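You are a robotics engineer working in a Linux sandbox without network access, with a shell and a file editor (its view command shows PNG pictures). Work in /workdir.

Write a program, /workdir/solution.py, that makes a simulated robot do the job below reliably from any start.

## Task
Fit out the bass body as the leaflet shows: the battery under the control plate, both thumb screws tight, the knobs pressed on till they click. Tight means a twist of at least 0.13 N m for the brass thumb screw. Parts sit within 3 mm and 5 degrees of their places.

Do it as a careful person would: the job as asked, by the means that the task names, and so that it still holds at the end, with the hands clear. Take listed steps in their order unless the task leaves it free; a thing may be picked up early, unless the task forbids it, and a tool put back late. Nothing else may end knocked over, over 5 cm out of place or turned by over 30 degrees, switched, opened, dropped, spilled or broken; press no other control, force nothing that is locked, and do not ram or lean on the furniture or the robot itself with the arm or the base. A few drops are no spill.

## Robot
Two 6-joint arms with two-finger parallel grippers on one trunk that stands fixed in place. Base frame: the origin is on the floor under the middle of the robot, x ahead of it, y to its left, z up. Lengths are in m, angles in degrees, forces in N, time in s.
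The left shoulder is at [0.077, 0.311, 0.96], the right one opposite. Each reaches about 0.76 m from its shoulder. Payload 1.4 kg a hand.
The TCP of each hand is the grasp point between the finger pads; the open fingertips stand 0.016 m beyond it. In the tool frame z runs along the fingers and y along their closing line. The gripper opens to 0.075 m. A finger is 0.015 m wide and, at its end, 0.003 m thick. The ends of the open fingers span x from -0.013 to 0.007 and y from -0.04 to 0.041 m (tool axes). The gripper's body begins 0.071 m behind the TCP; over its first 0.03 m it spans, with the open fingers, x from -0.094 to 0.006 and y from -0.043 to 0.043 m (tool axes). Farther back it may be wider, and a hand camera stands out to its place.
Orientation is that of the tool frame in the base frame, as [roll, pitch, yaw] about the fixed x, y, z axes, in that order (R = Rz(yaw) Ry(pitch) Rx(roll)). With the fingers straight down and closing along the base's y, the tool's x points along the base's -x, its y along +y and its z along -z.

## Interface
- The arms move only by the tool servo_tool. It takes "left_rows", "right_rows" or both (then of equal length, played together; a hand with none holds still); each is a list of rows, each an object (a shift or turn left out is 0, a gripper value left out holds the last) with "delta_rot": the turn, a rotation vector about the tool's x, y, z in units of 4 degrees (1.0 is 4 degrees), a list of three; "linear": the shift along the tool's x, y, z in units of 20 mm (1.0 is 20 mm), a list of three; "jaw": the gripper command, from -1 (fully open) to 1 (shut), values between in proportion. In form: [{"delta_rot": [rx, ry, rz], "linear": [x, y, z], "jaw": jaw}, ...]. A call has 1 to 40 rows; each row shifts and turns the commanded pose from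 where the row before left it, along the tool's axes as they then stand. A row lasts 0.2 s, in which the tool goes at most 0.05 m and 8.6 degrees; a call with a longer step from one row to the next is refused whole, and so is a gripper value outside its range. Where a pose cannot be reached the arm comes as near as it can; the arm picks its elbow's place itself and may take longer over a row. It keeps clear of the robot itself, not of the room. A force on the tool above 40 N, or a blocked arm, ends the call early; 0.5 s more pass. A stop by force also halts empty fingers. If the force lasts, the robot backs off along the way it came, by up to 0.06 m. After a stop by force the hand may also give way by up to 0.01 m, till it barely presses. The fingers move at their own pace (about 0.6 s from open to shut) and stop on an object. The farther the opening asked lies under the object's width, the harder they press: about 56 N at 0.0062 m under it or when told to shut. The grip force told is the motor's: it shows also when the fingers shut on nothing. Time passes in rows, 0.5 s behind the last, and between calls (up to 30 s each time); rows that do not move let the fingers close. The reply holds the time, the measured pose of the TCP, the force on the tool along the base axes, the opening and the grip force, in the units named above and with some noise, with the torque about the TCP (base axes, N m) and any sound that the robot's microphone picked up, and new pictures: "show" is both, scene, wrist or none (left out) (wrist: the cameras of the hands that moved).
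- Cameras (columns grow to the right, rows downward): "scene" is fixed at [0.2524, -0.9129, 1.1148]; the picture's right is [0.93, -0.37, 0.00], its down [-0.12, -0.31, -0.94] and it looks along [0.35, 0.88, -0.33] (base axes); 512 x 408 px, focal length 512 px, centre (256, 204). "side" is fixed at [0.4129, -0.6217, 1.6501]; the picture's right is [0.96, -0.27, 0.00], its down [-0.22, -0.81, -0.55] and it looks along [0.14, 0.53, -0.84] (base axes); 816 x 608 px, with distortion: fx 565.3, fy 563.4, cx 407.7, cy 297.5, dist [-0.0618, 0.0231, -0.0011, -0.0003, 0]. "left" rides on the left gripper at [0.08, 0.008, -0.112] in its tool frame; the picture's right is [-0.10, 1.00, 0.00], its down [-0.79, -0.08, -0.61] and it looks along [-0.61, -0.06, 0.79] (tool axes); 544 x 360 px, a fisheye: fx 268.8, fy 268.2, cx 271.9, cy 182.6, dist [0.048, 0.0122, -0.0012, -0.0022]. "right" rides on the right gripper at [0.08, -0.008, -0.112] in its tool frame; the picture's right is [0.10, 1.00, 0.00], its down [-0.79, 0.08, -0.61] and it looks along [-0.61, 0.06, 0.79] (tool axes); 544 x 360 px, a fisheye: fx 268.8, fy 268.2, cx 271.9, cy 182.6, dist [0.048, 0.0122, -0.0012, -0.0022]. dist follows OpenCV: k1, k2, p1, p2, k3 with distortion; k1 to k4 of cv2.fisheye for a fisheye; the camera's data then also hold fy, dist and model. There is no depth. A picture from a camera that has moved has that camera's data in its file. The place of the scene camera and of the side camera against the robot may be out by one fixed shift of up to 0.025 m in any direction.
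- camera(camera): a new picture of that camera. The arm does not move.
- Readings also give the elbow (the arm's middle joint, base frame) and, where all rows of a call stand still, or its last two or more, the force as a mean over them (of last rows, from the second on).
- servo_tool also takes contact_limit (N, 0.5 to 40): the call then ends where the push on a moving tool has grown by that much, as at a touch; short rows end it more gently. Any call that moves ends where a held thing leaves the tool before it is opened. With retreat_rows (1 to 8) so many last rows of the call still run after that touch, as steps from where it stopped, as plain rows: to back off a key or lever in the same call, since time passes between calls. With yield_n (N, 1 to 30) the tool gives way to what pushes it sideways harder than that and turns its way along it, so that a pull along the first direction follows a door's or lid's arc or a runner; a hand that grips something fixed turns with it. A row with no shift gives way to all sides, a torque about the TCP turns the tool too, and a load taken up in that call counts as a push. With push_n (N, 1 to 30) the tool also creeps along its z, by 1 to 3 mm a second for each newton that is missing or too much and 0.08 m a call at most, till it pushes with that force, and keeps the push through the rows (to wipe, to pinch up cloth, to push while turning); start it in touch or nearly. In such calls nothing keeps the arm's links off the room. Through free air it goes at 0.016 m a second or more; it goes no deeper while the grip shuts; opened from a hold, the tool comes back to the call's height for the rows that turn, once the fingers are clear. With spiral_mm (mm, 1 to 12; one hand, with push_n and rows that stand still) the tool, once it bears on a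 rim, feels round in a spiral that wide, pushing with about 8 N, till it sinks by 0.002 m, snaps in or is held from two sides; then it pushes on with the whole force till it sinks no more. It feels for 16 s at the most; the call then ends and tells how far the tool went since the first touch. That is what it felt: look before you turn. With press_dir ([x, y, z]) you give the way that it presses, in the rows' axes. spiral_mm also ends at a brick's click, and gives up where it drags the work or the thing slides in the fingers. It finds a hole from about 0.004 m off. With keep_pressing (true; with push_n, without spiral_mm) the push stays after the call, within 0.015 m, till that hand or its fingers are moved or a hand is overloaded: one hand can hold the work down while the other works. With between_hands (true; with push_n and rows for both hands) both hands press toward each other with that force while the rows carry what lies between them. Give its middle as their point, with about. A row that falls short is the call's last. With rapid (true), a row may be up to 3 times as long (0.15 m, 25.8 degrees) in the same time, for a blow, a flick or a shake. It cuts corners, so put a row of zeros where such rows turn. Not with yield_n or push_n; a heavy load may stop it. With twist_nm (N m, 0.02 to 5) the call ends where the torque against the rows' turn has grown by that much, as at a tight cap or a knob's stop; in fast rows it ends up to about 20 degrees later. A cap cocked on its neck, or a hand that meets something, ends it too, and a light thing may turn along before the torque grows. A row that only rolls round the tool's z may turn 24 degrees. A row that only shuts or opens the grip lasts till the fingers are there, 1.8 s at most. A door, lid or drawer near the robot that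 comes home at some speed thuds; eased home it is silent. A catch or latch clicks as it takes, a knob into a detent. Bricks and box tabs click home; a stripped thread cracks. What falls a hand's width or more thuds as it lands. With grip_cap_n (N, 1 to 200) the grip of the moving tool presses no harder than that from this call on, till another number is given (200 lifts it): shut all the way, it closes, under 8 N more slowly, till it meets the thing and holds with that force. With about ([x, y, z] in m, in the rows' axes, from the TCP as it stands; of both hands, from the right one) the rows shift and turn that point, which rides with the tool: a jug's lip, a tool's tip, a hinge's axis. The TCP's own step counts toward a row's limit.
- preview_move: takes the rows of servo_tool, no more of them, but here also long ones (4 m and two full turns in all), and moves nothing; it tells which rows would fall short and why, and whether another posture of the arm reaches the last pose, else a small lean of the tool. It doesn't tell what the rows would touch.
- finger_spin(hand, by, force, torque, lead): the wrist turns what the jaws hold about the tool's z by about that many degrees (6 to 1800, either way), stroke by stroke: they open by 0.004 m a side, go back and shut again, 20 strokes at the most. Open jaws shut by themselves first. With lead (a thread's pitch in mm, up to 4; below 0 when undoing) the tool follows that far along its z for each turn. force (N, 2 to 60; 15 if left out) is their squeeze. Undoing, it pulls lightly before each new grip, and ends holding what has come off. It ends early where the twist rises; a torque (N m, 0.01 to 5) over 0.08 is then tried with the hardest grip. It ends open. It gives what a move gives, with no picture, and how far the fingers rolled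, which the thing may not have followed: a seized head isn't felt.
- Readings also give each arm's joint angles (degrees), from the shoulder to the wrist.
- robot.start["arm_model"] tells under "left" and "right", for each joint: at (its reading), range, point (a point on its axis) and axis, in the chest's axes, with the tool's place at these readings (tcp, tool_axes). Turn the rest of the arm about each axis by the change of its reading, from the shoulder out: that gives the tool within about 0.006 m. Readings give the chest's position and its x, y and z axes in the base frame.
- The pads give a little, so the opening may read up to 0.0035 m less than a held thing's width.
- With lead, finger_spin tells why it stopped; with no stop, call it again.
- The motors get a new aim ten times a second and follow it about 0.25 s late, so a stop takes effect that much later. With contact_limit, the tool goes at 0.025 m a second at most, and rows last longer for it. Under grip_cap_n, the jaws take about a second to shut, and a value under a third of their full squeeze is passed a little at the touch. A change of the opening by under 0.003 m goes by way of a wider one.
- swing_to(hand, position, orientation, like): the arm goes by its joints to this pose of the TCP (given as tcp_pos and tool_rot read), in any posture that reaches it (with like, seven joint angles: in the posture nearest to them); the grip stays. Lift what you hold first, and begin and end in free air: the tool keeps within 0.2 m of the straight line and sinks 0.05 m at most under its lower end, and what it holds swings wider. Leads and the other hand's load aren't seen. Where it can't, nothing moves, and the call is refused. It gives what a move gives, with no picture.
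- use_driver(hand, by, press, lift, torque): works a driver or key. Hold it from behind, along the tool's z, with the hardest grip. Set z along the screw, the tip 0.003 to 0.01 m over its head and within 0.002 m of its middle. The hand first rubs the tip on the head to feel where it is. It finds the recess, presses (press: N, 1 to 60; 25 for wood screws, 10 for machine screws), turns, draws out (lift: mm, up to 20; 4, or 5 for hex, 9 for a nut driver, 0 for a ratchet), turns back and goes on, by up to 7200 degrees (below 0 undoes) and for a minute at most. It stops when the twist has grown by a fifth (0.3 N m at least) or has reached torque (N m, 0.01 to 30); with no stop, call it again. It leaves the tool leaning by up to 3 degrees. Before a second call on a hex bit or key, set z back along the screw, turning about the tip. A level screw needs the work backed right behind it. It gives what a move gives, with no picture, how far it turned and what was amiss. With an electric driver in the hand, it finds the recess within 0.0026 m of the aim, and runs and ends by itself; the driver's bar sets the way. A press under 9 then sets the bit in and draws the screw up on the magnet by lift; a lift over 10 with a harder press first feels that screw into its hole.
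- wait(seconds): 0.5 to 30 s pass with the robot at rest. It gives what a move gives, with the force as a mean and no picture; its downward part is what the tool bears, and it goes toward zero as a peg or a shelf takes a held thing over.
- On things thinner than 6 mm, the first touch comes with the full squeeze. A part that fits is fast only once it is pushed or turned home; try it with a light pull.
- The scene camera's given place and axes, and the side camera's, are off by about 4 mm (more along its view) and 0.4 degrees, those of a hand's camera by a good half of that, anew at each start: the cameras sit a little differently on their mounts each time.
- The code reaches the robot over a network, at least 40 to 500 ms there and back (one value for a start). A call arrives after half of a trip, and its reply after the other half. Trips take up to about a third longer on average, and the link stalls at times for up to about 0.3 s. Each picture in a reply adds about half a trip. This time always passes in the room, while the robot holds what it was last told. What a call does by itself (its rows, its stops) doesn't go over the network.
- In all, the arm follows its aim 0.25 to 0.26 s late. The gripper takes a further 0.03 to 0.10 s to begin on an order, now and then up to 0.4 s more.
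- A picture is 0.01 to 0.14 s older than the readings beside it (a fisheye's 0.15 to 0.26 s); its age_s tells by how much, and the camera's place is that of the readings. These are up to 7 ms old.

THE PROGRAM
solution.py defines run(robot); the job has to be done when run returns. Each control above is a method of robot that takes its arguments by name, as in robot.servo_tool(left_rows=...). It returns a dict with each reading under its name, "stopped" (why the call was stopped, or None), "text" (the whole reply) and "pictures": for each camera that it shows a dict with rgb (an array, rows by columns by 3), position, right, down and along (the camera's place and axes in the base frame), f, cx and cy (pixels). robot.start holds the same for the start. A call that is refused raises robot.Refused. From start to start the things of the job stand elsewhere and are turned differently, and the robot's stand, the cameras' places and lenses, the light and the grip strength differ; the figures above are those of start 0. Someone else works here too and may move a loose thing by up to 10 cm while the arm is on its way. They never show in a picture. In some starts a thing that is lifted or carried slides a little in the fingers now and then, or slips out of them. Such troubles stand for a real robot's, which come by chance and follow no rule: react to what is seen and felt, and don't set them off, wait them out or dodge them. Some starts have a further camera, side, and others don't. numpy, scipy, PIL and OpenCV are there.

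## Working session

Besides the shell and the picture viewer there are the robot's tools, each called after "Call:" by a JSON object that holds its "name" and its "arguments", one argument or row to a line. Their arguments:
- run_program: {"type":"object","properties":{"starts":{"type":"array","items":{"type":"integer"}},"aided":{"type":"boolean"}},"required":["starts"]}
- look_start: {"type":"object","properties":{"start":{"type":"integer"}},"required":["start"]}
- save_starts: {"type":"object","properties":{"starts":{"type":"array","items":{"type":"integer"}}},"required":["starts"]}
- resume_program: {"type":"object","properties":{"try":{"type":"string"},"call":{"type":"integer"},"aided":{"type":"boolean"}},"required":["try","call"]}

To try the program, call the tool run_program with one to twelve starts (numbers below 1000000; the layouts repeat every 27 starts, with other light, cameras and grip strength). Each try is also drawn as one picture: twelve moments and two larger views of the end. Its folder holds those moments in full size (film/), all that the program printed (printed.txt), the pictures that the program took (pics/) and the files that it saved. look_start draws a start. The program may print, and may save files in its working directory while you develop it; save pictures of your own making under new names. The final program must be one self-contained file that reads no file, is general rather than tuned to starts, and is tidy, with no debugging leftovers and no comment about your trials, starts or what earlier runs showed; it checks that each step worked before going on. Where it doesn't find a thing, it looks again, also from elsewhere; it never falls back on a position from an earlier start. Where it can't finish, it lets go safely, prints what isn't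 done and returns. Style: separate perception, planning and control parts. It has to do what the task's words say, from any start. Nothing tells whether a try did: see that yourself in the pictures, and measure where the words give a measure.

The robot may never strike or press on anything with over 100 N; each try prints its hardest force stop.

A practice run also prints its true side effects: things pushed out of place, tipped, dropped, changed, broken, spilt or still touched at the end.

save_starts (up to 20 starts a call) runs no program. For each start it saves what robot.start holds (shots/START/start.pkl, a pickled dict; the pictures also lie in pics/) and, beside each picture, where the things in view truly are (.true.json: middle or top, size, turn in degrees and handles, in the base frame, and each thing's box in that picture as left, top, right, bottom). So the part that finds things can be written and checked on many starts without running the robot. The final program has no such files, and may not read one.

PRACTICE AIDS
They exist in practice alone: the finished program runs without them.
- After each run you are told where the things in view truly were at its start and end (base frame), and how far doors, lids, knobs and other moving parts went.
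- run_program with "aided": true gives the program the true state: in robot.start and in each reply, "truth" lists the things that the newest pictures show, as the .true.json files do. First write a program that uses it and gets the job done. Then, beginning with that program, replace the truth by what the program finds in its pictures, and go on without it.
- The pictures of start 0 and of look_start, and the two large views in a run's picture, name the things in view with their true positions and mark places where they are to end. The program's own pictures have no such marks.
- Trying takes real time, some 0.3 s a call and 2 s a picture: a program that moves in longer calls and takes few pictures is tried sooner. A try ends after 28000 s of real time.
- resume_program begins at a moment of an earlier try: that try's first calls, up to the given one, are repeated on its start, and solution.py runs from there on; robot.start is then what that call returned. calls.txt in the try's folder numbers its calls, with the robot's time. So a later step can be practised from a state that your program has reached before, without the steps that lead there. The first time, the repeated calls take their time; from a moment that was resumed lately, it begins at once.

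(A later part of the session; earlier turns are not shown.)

View /workdir/v/a.png

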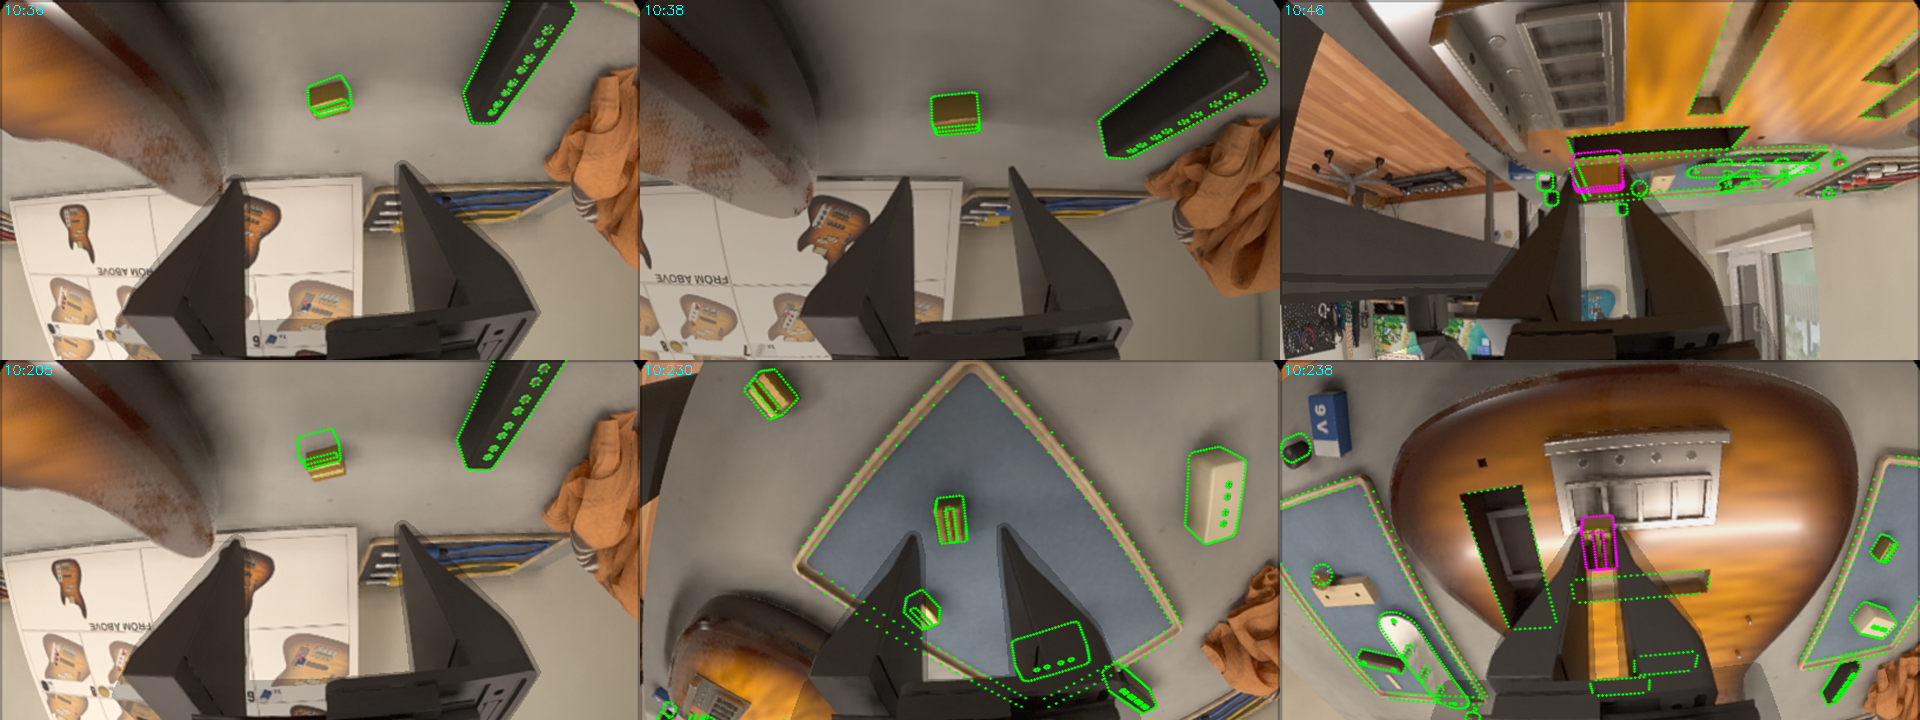

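```bash
cd /workdir && ls && wc -l src/*.py dev/*.py
```

```text
__pycache__
build.py
dev
ed.py
pics
plan.sh
runs
shots
solution.py
src
start0
tr.py
tt
v
    17 src/00_head.py
    84 src/10_geometry.py
    67 src/15_shapes.py
    78 src/17_parts.py
   108 src/20_arm_model.py
   154 src/30_vision.py
   209 src/35_calibration.py
   236 src/40_parts_seen.py
   159 src/45_world.py
   250 src/50_planning.py
   137 src/60_control.py
   151 src/65_skills.py
   160 src/70_job.py
    10 dev/a1.py
    15 dev/a2.py
    81 dev/ba.py
    21 dev/blk.py
    55 dev/cam0.py
    30 dev/col.py
    18 dev/crops.py
    46 dev/e1.py
    25 dev/e2.py
    27 dev/ebase.py
    38 dev/fing.py
    19 dev/fitconst.py
    48 dev/fitkin.py
    43 dev/fk2.py
    29 dev/geo.py
   115 dev/kin0.py
    16 dev/lag.py
    29 dev/lg.py
    60 dev/meas.py
    12 dev/mkviews.py
    59 dev/p1.py
   103 dev/p2.py
    21 dev/rec.py
    49 dev/rp.py
    76 dev/sfm.py
  1810 dev/sol.py
    16 dev/solve7.py
     7 dev/t0.py
    30 dev/tcal.py
    19 dev/tdet.py
    28 dev/tdet2.py
    34 dev/tplan.py
    74 dev/trace.py
  4873 total
```

```bash
cd /workdir && cat src/65_skills.py src/70_job.py
```

```text
# ======================================================================================================
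# Control: handling the parts
# ======================================================================================================

class Worker(Arm):
    """An arm with the skills that the job needs.  Each raises a Setback if it finds that it hasn't worked."""

    APPROACH, PECKS, GENTLE_GRIP, FULL_GRIP = 0.025, 16, 6, 200
    SNUG, TIGHT = 0.1, 0.2        # twists on a thumb screw, N m

    def park(self):
        side = np.sign(self.model.foot[1, 3])
        place = hand_pose((0.3, 0.5 * side, 0.93), 40 * side, 10)
        if gap_between(self.pose, place)[0] > 0.04:
            self.travel(place)

    def look_at(self, point, distance, roll=0.0, tilt=-15.0):
        """A view of a point, or None if the camera can't get there."""
        tool = Planner(self.world).viewpoint(self.hand, np.array(point), distance, roll, tilt)
        if tool is None:
            return None
        with self.heading_for(tool):
            self.travel(tool, FULL_GAP)
        return self.look()

    @contextlib.contextmanager
    def heading_for(self, tool):
        """Lets later plans shun a tool pose if something goes wrong on the way to it or at it."""
        try:
            yield
        except Setback:
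            self.world.mishaps.append(tool)
            raise

    def pick(self, part, transfer):
        gap = Planner(self.world, part).opening(self.hand, part.pose @ transfer.grasp, transfer.width)
        with self.heading_for(part.pose @ transfer.grasp):
            self.travel(raised(part.pose @ transfer.grasp, self.APPROACH), gap)
            if not self.world.confirm(part, self.look()):
                raise Setback("it is no longer where it was")
            missing = self.descend(part.pose @ transfer.grasp, self.APPROACH, 2 * MM, rounds=3)
            if norm(missing[:3]) > 5 * MM:
                raise Setback("the fingers didn't get down beside it")
            planned = invert(transfer.grasp)
            hold = nudge(planned, twist_between(planned, invert(self.pose) @ part.pose) * (1, 0, 1, 0, 1, 0))
            self.stay(0.0, grip_cap_n=self.GENTLE_GRIP)
            if transfer.pinch:
                self.move(raised(self.pose, self.APPROACH))
            self.stay(0.0, grip_cap_n=self.FULL_GRIP)
            if self.gap < 1.2 * MM or not (transfer.pinch or -4.5 * MM < self.gap - transfer.width < 1.5 * MM):
                self.stay(gap)
                raise Setback("the fingers didn't shut on it")
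        self.world.parts.remove(part)
        self.part, self.hold = part, hold

    def check_grip(self):
        if self.gap < 1.2 * MM:
            raise Setback("it has slipped out of the fingers")

    def release(self):
        """Opens the fingers and draws them up from the part, which then belongs to the world again."""
        part, part.pose = self.part, self.pose @ self.hold
        self.move(self.pose)
        self.stay(Planner(self.world).opening(self.hand, raised(self.pose, 2 * MM), self.gap + 1.5 * MM))
        self.part = None
        self.world.parts.append(part)
        self.move(raised(self.pose, self.APPROACH + 5 * MM))

    def set_down(self, place):
        part, goal = self.part, place @ invert(self.hold)
        with self.heading_for(goal):
            self.travel(raised(goal, self.APPROACH))
        self.check_grip()
        self.descend(raised(goal, 4 * MM), self.APPROACH - 4 * MM, 3 * MM, rounds=1)
        self.move(raised(goal, -3 * MM), speed=0.02)
        self.release()
        part.pose = make_pose(place[:3, :3], (*part.pose[:2, 3], place[2, 3]))

    def sight_hold(self, expected):
        """Measures the held part's pose in the fingers.  Returned is the pose to expect next time."""
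        view, tool = self.look(), self.pose
        self.check_grip()
        self.world.sight_plate(view)
        pose, slid = better_fit(self.part.kind, tool @ expected, [view],
                                leeway_in_hand(tool, 1.0, 0.7), leeway_in_hand(tool, 4, 7))
        self.hold = invert(tool) @ pose
        return self.hold if slid else expected

    def insert(self, transfer):
        """Lowers the held part into its seat, trying ever farther round the middle until it goes in."""
        part, kind, expected = self.part, self.part.kind, self.hold
        in_seat = invert(self.world.seat_pose(kind, transfer.seat)) @ transfer.target
        clear = (kind.entry + 3.5) * MM
        hover = max(clear + 0.016, BODY_TOP + 0.015 - apply(transfer.target, kind.corners)[:, 2].min())
        with self.heading_for(transfer.target @ transfer.grasp):
            self.travel(raised(transfer.target @ invert(self.hold), hover))
            for peck in range(self.PECKS):
                expected = self.sight_hold(expected)
                offset = apply(turn(Z, 137.5 * peck), X) * 0.9 * MM * np.sqrt(max(peck - 1, 0))
                goal = shift(*offset) @ self.world.seat_pose(kind, transfer.seat) @ in_seat @ invert(self.hold)
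                self.descend(raised(goal, clear), hover - clear, 0.9 * MM)
                standing = -self.move(raised(goal, -7 * MM), speed=0.02)[2]
                if standing < min(0.5 * kind.entry, 4) * MM:
                    break
                self.move(raised(goal, hover + 4 * MM))
            else:
                raise Setback("it doesn't go into its seat")
        self.press_home(goal, until_click=kind is KNOB)
        self.release()
        part.pose, strayed = better_fit(kind, self.world.seat_pose(kind, transfer.seat), [self.look()],
                                        leeway(0.9, 0.7, 1, 1.5), leeway(3, 3, 8, 5), margin=0.2)
        if strayed:
            raise Setback("it doesn't sit in its seat")
        part.seat, part.pose = transfer.seat, self.world.seat_pose(kind, transfer.seat)

    def press_home(self, goal, until_click):
        """Presses by aiming below the seat; the soft joints turn that into a few newtons for each centimetre."""
        first = len(self.sounds) - 1
        for depth in (0.012, 0.02, 0.03, 0.04):
            self.move(raised(goal, -depth), speed=0.02)
            if not until_click or "snap" in " ".join(self.sounds[first:]):
                return
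        raise Setback("it doesn't click")

    def tighten(self, screw):
        """Runs a thumb screw down with a light grip, stroke by stroke, then tightens it slowly with a firm one."""
        stroke = Planner(self.world, screw).stroke(self.hand, screw.pose[:3, 3] + 6.5 * MM * Z)
        if stroke is None:
            raise Setback("the hand can't turn it")
        self.travel(raised(stroke[0], STROKE_LIFT), SCREW_GAP)
        turned, snug, misses = 0.0, False, 0
        while turned < 3400 and misses < 4:
            self.descend(stroke[0], STROKE_LIFT, 2.5 * MM)
            self.stay(0.0, grip_cap_n=self.FULL_GRIP if snug else 16)
            steps = 1
            if abs(self.gap - 0.019) > 3 * MM:
                misses += 1
            else:
                poses = turned_by(stroke[0], screw.pose, np.arange(0, -min(80, STROKE_STEP * len(stroke)), -2)) if snug else stroke
                resisted = self.follow(raised(poses, -3 * MM), twist_nm=self.TIGHT if snug else self.SNUG)
                steps += np.argmin([gap_between(pose, self.pose)[1] for pose in stroke])
                turned += STROKE_STEP * (steps - 1)
                screw.tight, snug = snug and resisted, resisted or turned > 2600
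            self.stay(SCREW_GAP)
            self.move(raised(stroke[steps - 1], STROKE_LIFT + 4 * MM))
            if screw.tight:
                return
            self.follow(raised(stroke[steps - 1::-1], STROKE_LIFT + 4 * MM))
        raise Setback("it doesn't take its thread")


# ======================================================================================================
# The job
# ======================================================================================================

class Job:
    # For the left hand: the point looked at, the camera's distance, and the hand's roll and tilt.
    SURVEY = [((0.45, 0.0), 0.33, 0, 0), ((0.42, 0.0), 0.25, -50, 0), ((0.5, 0.15), 0.25, 40, 20),
              ((0.5, 0.3), 0.33, 0, -15), ((0.35, 0.3), 0.26, 60, -20), ((0.6, 0.3), 0.25, -30, 25),
              ((0.4, 0.45), 0.28, -40, -15)]
    NEEDS = {PLATE: BATTERY, SCREW: PLATE, KNOB: PLATE}
    SETBACKS_ALLOWED = 9

    def __init__(self, robot):
        self.world = World(robot.start)
        self.workers = {hand: Worker(robot, self.world, hand) for hand in HANDS}
        self.last_seen = {}

    def worker(self, hand):
        """A hand's worker, with the other arm out of its way."""
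        for other in self.workers.values():
            if other.hand != hand:
                other.park()
        return self.workers[hand]

    def nearest_hand(self, point):
        return min(HANDS, key=lambda hand: self.world.models[hand].span(point))

    def scan(self, hand, point, distance, roll, tilt, side):
        """Looks at a point of the table and notes the parts about it."""
        try:
            view = self.worker(hand).look_at((*point, TABLE + 0.02), distance, roll, tilt)
        except Setback as setback:
            print(f"a look was left out: {setback}")
            return
        if view and self.world.trays[hand].found:
            self.world.notice([view], side)

    def survey(self, hand):
        """Finds the body and the hand's tray, calibrates the arm against them, and notes the parts."""
        sign = 1 if hand == "left" else -1
        for offset in ((0, 0), (0.07, -0.07), (-0.07, 0.07)):
            for point, distance, roll, tilt in self.SURVEY:
                self.scan(hand, np.add(point, offset) * (1, sign), distance, sign * roll, tilt, hand)
            if self.world.trays[hand].found:
                return True
        return False

    def search(self, kind):
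        """Looks over the table, from where such a part was last seen outward, until one turns up."""
        origin = self.last_seen.get(kind, self.world.trays[kind.side].pose)[:3, 3]
        points = self.world.table_part(np.array([(x, y, 0) for x in (-0.24, -0.05, 0.14) for y in np.arange(-0.48, 0.5, 0.16)]))
        points = [origin] + sorted(points, key=lambda point: norm(point - origin))
        for roll, side in ((30, kind.side), (-50, None), (70, None)):
            for point in points:
                if self.world.loose(kind):
                    return
                if side in (None, self.nearest_hand(point)):
                    self.scan(self.nearest_hand(point), point[:2], 0.26 if side else 0.2, roll, -15, side)

    def inspect(self, part):
        """Looks at a part closely from two sides, and returns it as it is found."""
        point, kind = part.pose[:3, 3], part.kind
        self.last_seen[kind] = part.pose
        worker = self.worker(self.nearest_hand(point))
        turn_about = 25 * np.sin(2.0 * len(self.world.mishaps))
        views = [view for roll in (-40, 40) if (view := worker.look_at(point, 0.19, roll + turn_about))]
        self.world.parts.remove(part)
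        side = kind.side if worker.hand == kind.side and point[2] < BODY_TOP else None
        for first in range(len(views)):
            self.world.notice(views[first:] + views[:first], side)
        for found in self.world.loose(kind):
            if norm(found.pose[:3, 3] - point) < kind.radius + 0.01:
                if kind is not PLATE:
                    found.pose, _ = better_fit(kind, found.pose, views, leeway(1, 0.5, 0.5, 2), leeway(2, 3, 9, 3))
                return found
        raise Setback("it isn't where it was seen")

    def bring_home(self, part):
        """Brings a part to the next seat of its kind, setting it down on the way where it needs another grasp."""
        seat = self.world.free_seats(part.kind)[0]
        for _ in range(6):
            planner = Planner(self.world, part)
            transfer = planner.transfer(part, seat) or planner.pinch(part, self.nearest_hand(part.pose[:3, 3]))
            if not transfer:
                part.score -= 1
                raise Setback("no grasp brings it to its seat")
            worker = self.worker(transfer.hand)
            self.last_seen[part.kind] = part.pose
            worker.pick(part, transfer)
            if transfer.seat is not None:
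                worker.insert(transfer)
                return worker
            worker.set_down(transfer.target)
            if transfer.pinch or part.kind is SCREW:
                part = self.inspect(part)
        raise Setback("it needs too many grasps")

    def let_go(self):
        """After a setback: sets down what a hand still holds, and frees the fingers."""
        for worker in self.workers.values():
            if worker.part and worker.gap < 1.2 * MM:
                self.last_seen[worker.part.kind], worker.part = worker.pose, None
            for _ in range(3):
                if worker.part:
                    place = Planner(self.world).place_for(worker.hand, worker.part, invert(worker.hold), worker.gap + PICK_SPARE)
                    with contextlib.suppress(Setback):
                        worker.set_down(worker.part.pose if place is None else place)

    def fit_one(self, kind):
        """Takes the farthest of the likeliest parts, which suits the farthest seat, and fits it."""
        likeliest = sorted(self.world.loose(kind), key=lambda part: -part.score)[:len(self.world.free_seats(kind))]
        model = self.world.models[kind.side]
        part = max(likeliest, key=lambda part: model.span(part.pose[:3, 3]) + tilt_of(part.pose) / 300 + min(part.score, 0))
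        worker = self.bring_home(self.inspect(part))
        for screw in self.world.seated(SCREW):
            if not screw.tight:
                try:
                    worker.tighten(screw)
                except Setback:
                    screw.seat = None
                    raise

    def fit_all(self, kind):
        setbacks = 0
        while self.world.free_seats(kind) and setbacks < self.SETBACKS_ALLOWED:
            self.search(kind)
            if not self.world.loose(kind):
                print(f"{kind.name}: none is to be found")
                return
            try:
                self.fit_one(kind)
                print(f"{kind.name}: fitted")
            except Setback as setback:
                print(f"{kind.name}: {setback}")
                setbacks += 1
                self.let_go()

    def run(self):
        if not all(self.survey(hand) for hand in HANDS[::-1]):
            print("NOT DONE: the body or a tray wasn't found, so nothing is fitted")
            return
        for kind in KINDS:
            if kind not in self.NEEDS or not self.world.free_seats(self.NEEDS[kind]):
                self.fit_all(kind)
        missing = [f"{len(seats)} x {kind.name}" for kind in KINDS if (seats := self.world.free_seats(kind))]
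        print("NOT DONE: " + ", ".join(missing) if missing else "All parts are fitted.")


def run(robot):
    job = Job(robot)
    try:
        job.run()
    except robot.Refused as refusal:
        print(f"NOT DONE: the robot refused a move: {refusal}")
        job.let_go()
    for worker in job.workers.values():
        with contextlib.suppress(Setback):
            worker.park()
```

```bash
cd /workdir && cat src/00_head.py src/10_geometry.py src/15_shapes.py src/17_parts.py src/20_arm_model.py
```

```text
"""Fits out the bass body: saddles, pickups, thumb rest, battery, control plate, thumb screws, knobs.

The file has these parts: geometry, the shapes of the things, the arm's model, perception, planning,
control, and the job itself.  Lengths are in metres and angles in degrees, except in twists, which
turn in radians.  A pose is a 4 x 4 matrix.  The arms' readings are too coarse for the
work, so the hand cameras calibrate them against the body and the two trays; "world" is the base frame
after that correction.
"""
import contextlib
import itertools
from dataclasses import dataclass, field

import cv2
import numpy as np
from scipy.spatial import ConvexHull
from scipy.spatial.transform import Rotation


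# ======================================================================================================
# Geometry
# ======================================================================================================

MM = 0.001
X, Y, Z = np.eye(3)


def rotation_of(vectors):
    """The matrices of rotation vectors."""
    return Rotation.from_rotvec(np.reshape(vectors, (-1, 3))).as_matrix().reshape(np.shape(vectors) + (3,))


def turn(axis, degrees):
    """The pose that turns about an axis through the origin; several angles give several poses."""
    return make_pose(rotation_of(np.radians(degrees)[..., None] * axis))


def shift(x=0.0, y=0.0, z=0.0):
    return make_pose(np.eye(3), (x, y, z))


def make_pose(rotation, position=0.0):
    pose = np.zeros(np.shape(rotation)[:-2] + (4, 4))
    pose[..., :3, :3], pose[..., :3, 3], pose[..., 3, 3] = rotation, position, 1.0
    return pose


def level_pose(x, y, z, yaw):
    return shift(x, y, z) @ turn(Z, yaw)


def invert(pose):
    back = np.swapaxes(pose[..., :3, :3], -1, -2)
    return make_pose(back, -(back @ pose[..., :3, 3:])[..., 0])


def apply(pose, points):
    """Points (n, 3) carried by one pose, or by each of several."""
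    moved = np.asarray(points, float) @ np.swapaxes(pose[..., :3, :3], -1, -2)
    return moved + (pose[:3, 3] if pose.ndim == 2 else pose[..., None, :3, 3])


def nudge(pose, twist):
    """The pose shifted by twist[:3] and turned about its own origin by twist[3:], in the outer axes."""
    return make_pose(rotation_of(twist[..., 3:]) @ pose[:3, :3], pose[:3, 3] + twist[..., :3])


def twist_between(first, second):
    """The twist with which nudge takes the first pose to the second."""
    rotation = Rotation.from_matrix(second[:3, :3] @ first[:3, :3].T).as_rotvec()
    return np.r_[second[:3, 3] - first[:3, 3], rotation]


def gap_between(first, second):
    """How far apart two poses are: (distance, degrees)."""
    twist = twist_between(first, second)
    return norm(twist[:3]), np.degrees(norm(twist[3:]))


def norm(vectors):
    return np.linalg.norm(vectors, axis=-1)


def dot(first, second):
    return np.sum(first * second, -1)


def unit(vectors):
    return vectors / (norm(vectors)[..., None] + 1e-12)


def yaw_of(pose):
    return np.degrees(np.arctan2(pose[1, 0], pose[0, 0]))


def tilt_of(pose):
    return np.degrees(np.arccos(np.clip(pose[..., 2, 2], -1.0, 1.0)))


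def wrap(degrees, period=360.0):
    return (degrees + period / 2) % period - period / 2



# ======================================================================================================
# The shapes of the things (the figures given to the makers of shapes are in millimetres)
# ======================================================================================================

TABLE, BODY_TOP = 0.720, 0.762


def oblong(length, width, z=0.0, x=0.0, y=0.0, radius=0.0):
    """A level rectangle with rounded corners, counterclockwise."""
    arc = np.radians(np.linspace(0, 90, 2 + int(min(radius, 6)))) if radius else np.zeros(1)
    return MM * np.array([(x + sx * (length / 2 - radius) + radius * np.cos(angle),
                           y + sy * (width / 2 - radius) + radius * np.sin(angle), z)
                          for corner, (sx, sy) in enumerate(((1, 1), (-1, 1), (-1, -1), (1, -1)))
                          for angle in arc + corner * np.pi / 2])


def circle(diameter, z=0.0, x=0.0, y=0.0):
    angles = np.radians(np.arange(0, 360, 15 if diameter > 8 else 30))
    return MM * (np.c_[np.cos(angles), np.sin(angles), 0 * angles] * diameter / 2 + (x, y, z))


def block(length, width, low, high, x=0.0, y=0.0, radius=0.0):
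    return np.vstack([oblong(length, width, z, x, y, radius) for z in (low, high)])


def cylinder(diameter, low, high, x=0.0, y=0.0):
    return np.vstack([circle(diameter, z, x, y) for z in (low, high)])


# The body's frame: on its top face in the middle of the long pocket, with x toward the neck.
BODY_OUTLINE = MM * np.array([(x, y, 0) for x, y in (
    (-140, 0), (-138, -60), (-131, -105), (-115, -141), (-90, -163), (-59, -169), (-28, -161), (5, -142), (42, -119),
    (84, -107), (139, -116), (193, -128), (228, -124), (248, -112), (246, -95), (215, -83), (190, -70), (181, -52),
    (192, -38), (230, -40), (240, 18), (258, 52), (290, 72), (340, 80), (374, 92), (372, 108), (340, 124), (280, 136),
    (220, 131), (165, 116), (129, 110), (89, 119), (30, 146), (-10, 157), (-45, 158), (-88, 148), (-118, 126),
    (-135, 85))])
CAVITY_X, CAVITY_Y, SCREW_SPAN, SHAFT_PITCH = -23.0, -83.85, 73.6, 37.7
POCKETS = [oblong(20.9, 94.65), oblong(28.85, 55.75, 0, 91.7, 21), oblong(28.85, 55.75, 0, 124.25, -20.95)]
CAVITY = oblong(114.85, 39.1, 0, CAVITY_X, CAVITY_Y)
NECK_POCKET = oblong(52, 62, 0, 198, -0.5)
BRIDGE = oblong(60, 91, 0, -75.7, 0)
BODY_RELIEF = [CAVITY - 28 * MM * Z, BRIDGE + 7.2 * MM * Z, oblong(6, 91, 14, -103), circle(3, 8, 39.7, 84.4),
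               circle(3, 8, 83.3, 84.4)] + [rim - 12 * MM * Z for rim in POCKETS + [NECK_POCKET]]
BODY_MIDDLE = MM * np.array([119, -5, 0])
TRAY_BLOCKS = [oblong(27, 80, 17, -49), oblong(35, 8, 8, 113, -40), oblong(35, 8, 8, 113, 40)]

# From the table under the body's middle: the table's top, the part of it that holds no other goods, and the leaflet
# and the wall that stand behind it.
TABLE_TOP, WORK_AREA = oblong(650, 1200, 0, -15, radius=100), oblong(470, 1140, 0, -55, radius=140)
BACKDROP = [oblong(300, 400, 250, 425), oblong(300, 1600, 500, 550)]
ROBOT_SLAB = oblong(245, 900, 893, 42.5)

# A finger in the tool's frame, with y counted from its pad: the outer edge on the camera's side, the pad's
# far edge and the tip, as the hand's camera sees them.
FINGER_LINES = [MM * np.array(line) for line in (
    [(7.5, 2.6, 10.3), (7.5, 6.5, -12.7), (7.5, 9.6, -20.7), (7.5, 22.2, -50.7), (7.5, 22.5, -62.7)],
    [(-10, 0, 9.4), (-22, 0, -6.7), (-36, 0, -28.9)],
    [(7.5, 0.5, 12.7), (7.5, 1.9, 12.7)])]
FINGER = MM * np.array([(7.5, 0, 13), (7.5, 2.5, 13), (5, 0, 16), (5, 2.5, 16), (-7, 0, 16), (-7, 2.5, 16),
                        (7.5, 22.5, -51), (7.5, 22.5, -71), (7.5, 0, -71), (-65, 0, -71), (-65, 22.5, -71)])
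FINGER_RAIL = block(68, 86, -85, -66, x=-26)


def both_fingers(points, gap):
    return [(points + gap / 2 * Y) * (1, side, 1) for side in (1, -1)]


def bevelled(length, width, low, high, radius, bevel, x=0.0):
    return np.vstack([block(length, width, low + bevel, high - bevel, x, 0, radius),
                      block(length - 2 * bevel, width - 2 * bevel, low, high, x, 0, radius)])


@dataclass(eq=False)
class Kind:
    """A kind of part.  Its frame lies in its middle, and has the body's axes when the part is in its seat."""
    name: str
    side: str               # the hand on whose side such parts are laid out
    colour: str
    pieces: list            # its convex pieces, the main one first
    marks: list             # lines on its upper face
    period: int             # the turn about z that leaves it as it was; 0 if it is round
    seats: list             # where its middle belongs, in the body's frame (mm)
    entry: float            # how far above its seat it stands if it misses it (mm)
    holds: list             # where the fingers may take it: (point, direction across the fingers, width)
    hold_height: float      # how far above such a point the fingertips then are (mm)
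    rests: tuple = ()       # the turns from upright in which it may lie as well
    patch: np.ndarray = None    # a stretch of its upper face that hasn't its colour

    def __post_init__(self):
        self.corners = np.vstack(self.pieces)
        self.radius = norm(self.corners).max()
        self.faces = ConvexHull(self.pieces[0]).equations

    def resting(self, rest, step, whole_turn=False):
        """The part lying this way on the level z = 0, at all yaws that differ."""
        period = self.period if abs(rest[2, 2]) > 0.9 and not whole_turn else 360
        return shift(z=-apply(rest, self.corners)[:, 2].min()) @ turn(Z, np.arange(0, period or 1, step)) @ rest


UPRIGHT, ON_SIDES, ON_END, UPSIDE_DOWN = np.eye(4), turn(X, (90, -90)), turn(Y, 90), turn(X, 180)
ON_TIP_AND_RIM = turn(Y, 53)
TERMINAL_PATCH = oblong(13.5, 24, 7.9, 14.8)
SHAFTS = [step * SHAFT_PITCH for step in (1, 0, -1)]

SADDLE = Kind(
    "saddle", "left", "brass", [bevelled(21.5, 14.5, -7.5, 7.5, 0.9, 0.9)], marks=[oblong(20, 4.5, 7.5)], period=180,
    seats=[(-65.2, y, 10.5) for y in (-28.2, -9.4, 9.4, 28.2)], entry=4.5,
    holds=[((0, 0, 0), 90, 22), ((0, 0, 0), 0, 15)], hold_height=7.4, rests=(*ON_SIDES, ON_END, UPSIDE_DOWN))
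CREAM_PICKUP = Kind(
    "cream pickup", "left", "cream", [bevelled(28, 55, -12, 12.5, 4.1, 1.5)],
    marks=[circle(3.8, 12.5, 0, y) for y in (-13.55, -5.5, 5.5, 13.55)], period=180,
    seats=[(124.25, -20.95, 0), (91.7, 21, 0)], entry=12,
    holds=[((0, y, 0), 90, 28) for y in (0, -16, 16)] + [((x, 0, 0), 0, 55) for x in (0, -6, 6)], hold_height=10.8,
    rests=(ON_SIDES[0], ON_END, UPSIDE_DOWN))
LONG_PICKUP = Kind(
    "long pickup", "left", "black", [bevelled(19.3, 93.4, -12, 11.5, 3.8, 1.1)],
    marks=[circle(4.9, 11.5, 0, 19.05 * pair + side) for pair in (-1.5, -0.5, 0.5, 1.5) for side in (-4, 4)],
    period=180, seats=[(0, 0, 0)], entry=12,
    holds=[((0, y, 0), 90, 20) for y in (0, -18, 18, -36, 36)], hold_height=10.8, rests=(ON_END, UPSIDE_DOWN))
THUMB_REST = Kind(
    "thumb rest", "right", "rosewood", [bevelled(64, 14, -8, 8, 1.5, 1.4)],
    marks=[circle(4.55, 8, x) for x in (-22.1, 22.1)], period=180, seats=[(61.5, 84.4, 8)], entry=9,
    holds=[((x, 0, 0), 0, 14) for x in (0, -22, 22)] + [((0, 0, 0), 90, 64)], hold_height=4, rests=(ON_SIDES[0],))
BATTERY = Kind(
    "battery", "right", "blue", [bevelled(45.4, 25.2, -8.5, 7.9, 0.9, 0.5, -0.7)], marks=[TERMINAL_PATCH], period=360,
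    seats=[(CAVITY_X, CAVITY_Y, -26)], entry=7,
    holds=[((0, y, 0), 90, 48) for y in (0, -5, 5)] + [((x, 0, 0), 0, 26) for x in (0, -14, 14)], hold_height=7,
    rests=(*ON_SIDES, UPSIDE_DOWN), patch=TERMINAL_PATCH)
PLATE = Kind(
    "control plate", "right", "chrome", [block(169, 50, -3.5, -2, radius=22.5)]
    + [cylinder(6, -2, 14, x) for x in SHAFTS] + [cylinder(16, -14.5, -3.5, x) for x in SHAFTS],
    marks=[circle(4.1, -2, x) for x in (-74, 74)], period=180, seats=[(CAVITY_X, CAVITY_Y, 3)], entry=11,
    holds=[((0, 0, 0), direction, 6) for direction in range(0, 180, 15)], hold_height=12)
SCREW = Kind(
    "thumb screw", "right", "brass",
    [np.vstack([cylinder(19.5, 1.5, 9.3), cylinder(18.1, 0.8, 10)]), cylinder(3.6, -10, 0.8)], marks=[], period=0,
    seats=[(CAVITY_X + x, CAVITY_Y, 7.5) for x in (SCREW_SPAN, -SCREW_SPAN)], entry=4.5,
    holds=[((0, 0, 5.4), 0, 20), ((0, 0, -9.5), 0, 4)], hold_height=2.5, rests=(ON_END, ON_TIP_AND_RIM, UPSIDE_DOWN))
KNOB = Kind(
    "knob", "right", "black", [np.vstack([cylinder(19.5, -9.5, 5.6), circle(13.5, 8.8)])], marks=[], period=0,
    seats=[(CAVITY_X + x, CAVITY_Y, 14) for x in SHAFTS], entry=13,
    holds=[((0, 0, 0), 0, 20)], hold_height=3, rests=(ON_END, UPSIDE_DOWN))
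KINDS = (SADDLE, CREAM_PICKUP, LONG_PICKUP, THUMB_REST, BATTERY, PLATE, SCREW, KNOB)


# ======================================================================================================
# The arm's model
# ======================================================================================================

HANDS = ("left", "right")
FULL_GAP = 0.075
FINGERS_DOWN = make_pose(np.diag([-1.0, 1.0, -1.0]))


class ArmModel:
    """One arm's kinematics, with the errors that lie between its readings and the true place of its hand."""

    AXES = np.array([Z, Y, Y, Y, X, Z])
    LINKS = np.array([(20.03, 0, 0), (0, 0, 263.98), (0, 0, 252.2), (0, 0, 74.07), (0, 0, 0), (44, 0, 166.24)]) * MM
    LIMITS = np.array([(-148, 148), (-88, 118), (14, 161), (-74, 101.7), (-88, 88), (-118, 118)])
    MASSES = np.array([0.0, 1.4, 1.0, 0.45, 0.4, 0.7])
    MASS_CENTRES = np.array([(0, 0, 0), (0, 0, 132), (0, 0, 126), (0, 0, 37), (0, 0, 35), (9, 0, 76)]) * MM

    # The errors, six to a row: the twists of the arm's foot and of the hand on the wrist; then for each
    # joint its offset, its give per N m, its play under gravity, and slack that changes as it moves.
    FOOT, HAND, OFFSET, GIVE, PLAY, SLACK = range(6)
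    ERROR_MEAN = np.array([(0, 0, 0, 0, -0.014, 0), (0, 0, 0, 0, 0, 0), (0, 0.9, 0, 1.5, 0, 0),
                           (0, 0, 0, 0.3, 0.4, 0), (0, 0, 0, 0.12, 0.06, 0), (0, 0, 0, 0, 0, 0)])
    ERROR_SPREAD = np.array([(0.008, 0.005, 0.005, 0.009, 0.012, 0), (0.001, 0.001, 0.001, 0.004, 0.004, 0.004),
                             (0.6, 0.8, 0.8, 2.5, 2, 2), (0, 0.08, 0.1, 0.2, 0.2, 0.2),
                             (0, 0, 0, 0.08, 0.08, 0.08), (0.12, 0.04, 0.04, 0.06, 0.06, 0.08)])

    def __init__(self, hand):
        self.foot = shift(0.06, 0.3 if hand == "left" else -0.3, 0.96)
        self.errors = self.ERROR_MEAN.copy()

    def frames(self, joints):
        """From the foot: the pose of each link at its joint, and last that of the tool."""
        pose, frames = np.eye(4), []
        for number, (axis, link) in enumerate(zip(self.AXES, self.LINKS)):
            frames.append(pose @ turn(axis, joints[..., number]))
            pose = frames[-1] @ shift(*link)
        return np.stack(frames + [pose], -3)

    def solve(self, tool):
        """The joint angles for a tool pose from the foot; the elbow's is below 0 where it is out of reach."""
        x, y, z, position = np.moveaxis(tool[..., :3, :], -1, 0)
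        wrist = position - self.LINKS[5, 0] * x - self.LINKS[5, 2] * z
        outward = unit(wrist * (1, 1, 0))
        across = np.cross(Z, outward)
        pitch = np.pi - np.arctan2(dot(z, outward), -z[..., 2])
        upper, fore, hand = self.LINKS[1:4, 2]
        out = dot(wrist, outward) - self.LINKS[0, 0] - hand * np.sin(pitch)
        up = wrist[..., 2] - hand * np.cos(pitch)
        cosine = (out ** 2 + up ** 2 - upper ** 2 - fore ** 2) / (2 * upper * fore)
        elbow = np.arccos(np.clip(cosine, -1, 1))
        shoulder = np.arctan2(out, up) - np.arctan2(fore * np.sin(elbow), upper + fore * np.cos(elbow))
        return np.degrees(np.stack([
            np.arctan2(wrist[..., 1], wrist[..., 0]), shoulder, elbow - np.maximum(cosine - 1, 0),
            pitch - shoulder - elbow, -np.arcsin(np.clip(dot(z, across), -1, 1)),
            np.arctan2(dot(x, across), dot(y, across))], -1))

    def bearing(self, point):
        """The direction from the arm's foot to a point."""
        return np.degrees(np.arctan2(*(point - self.foot[:3, 3])[1::-1]))

    def span(self, points):
        """The level distance from the arm's foot to points."""
        return norm(points[..., :2] - self.foot[:2, 3])

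    def margin(self, joints):
        """How many degrees the joint nearest to its end has left."""
        return np.minimum(joints - self.LIMITS[:, 0], self.LIMITS[:, 1] - joints).min(-1)

    def within_limits(self, joints):
        return np.clip(joints, *self.LIMITS.T)

    def gravity_torques(self, joints):
        links = self.frames(joints)[..., :6, :3, :]
        axes, origins = (links[..., :3] @ self.AXES[..., None])[..., 0], links[..., 3]
        centres = origins + (links[..., :3] @ self.MASS_CENTRES[..., None])[..., 0]
        beyond = np.triu(np.ones((6, 6))) * self.MASSES
        return dot(axes, np.cross(beyond @ centres - beyond.sum(1)[:, None] * origins, -9.8 * Z))

    def joint_errors(self, joints, errors):
        offset, give, play, slack = np.moveaxis(errors[..., self.OFFSET:, :], -2, 0)
        load = self.gravity_torques(joints)
        return offset + give * load + play * np.tanh(load / 0.05) + slack

    def read_pose(self, joints):
        """The tool's pose as the robot reckons it."""
        return self.foot @ self.frames(joints)[..., 6, :, :]

    def read_joints(self, read_pose):
        return self.solve(invert(self.foot) @ read_pose)

    def true_pose(self, joints, errors=None):
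        """The tool's pose in the world."""
        errors = self.errors if errors is None else errors
        tool = self.frames(joints + self.joint_errors(joints, errors))[..., 6, :, :]
        return nudge(self.foot, errors[..., self.FOOT, :]) @ tool @ nudge(np.eye(4), errors[..., self.HAND, :])

    def rough_joints(self, true_pose):
        """As joints_for, but without what gravity and slack do."""
        foot, hand = nudge(self.foot, self.errors[self.FOOT]), nudge(np.eye(4), self.errors[self.HAND])
        return self.solve(invert(foot) @ true_pose @ invert(hand)) - self.errors[self.OFFSET]

    def joints_for(self, true_pose):
        """The joint readings at which the tool has this pose in the world."""
        rough = self.rough_joints(true_pose)
        return rough + self.errors[self.OFFSET] - self.joint_errors(rough, self.errors)
```

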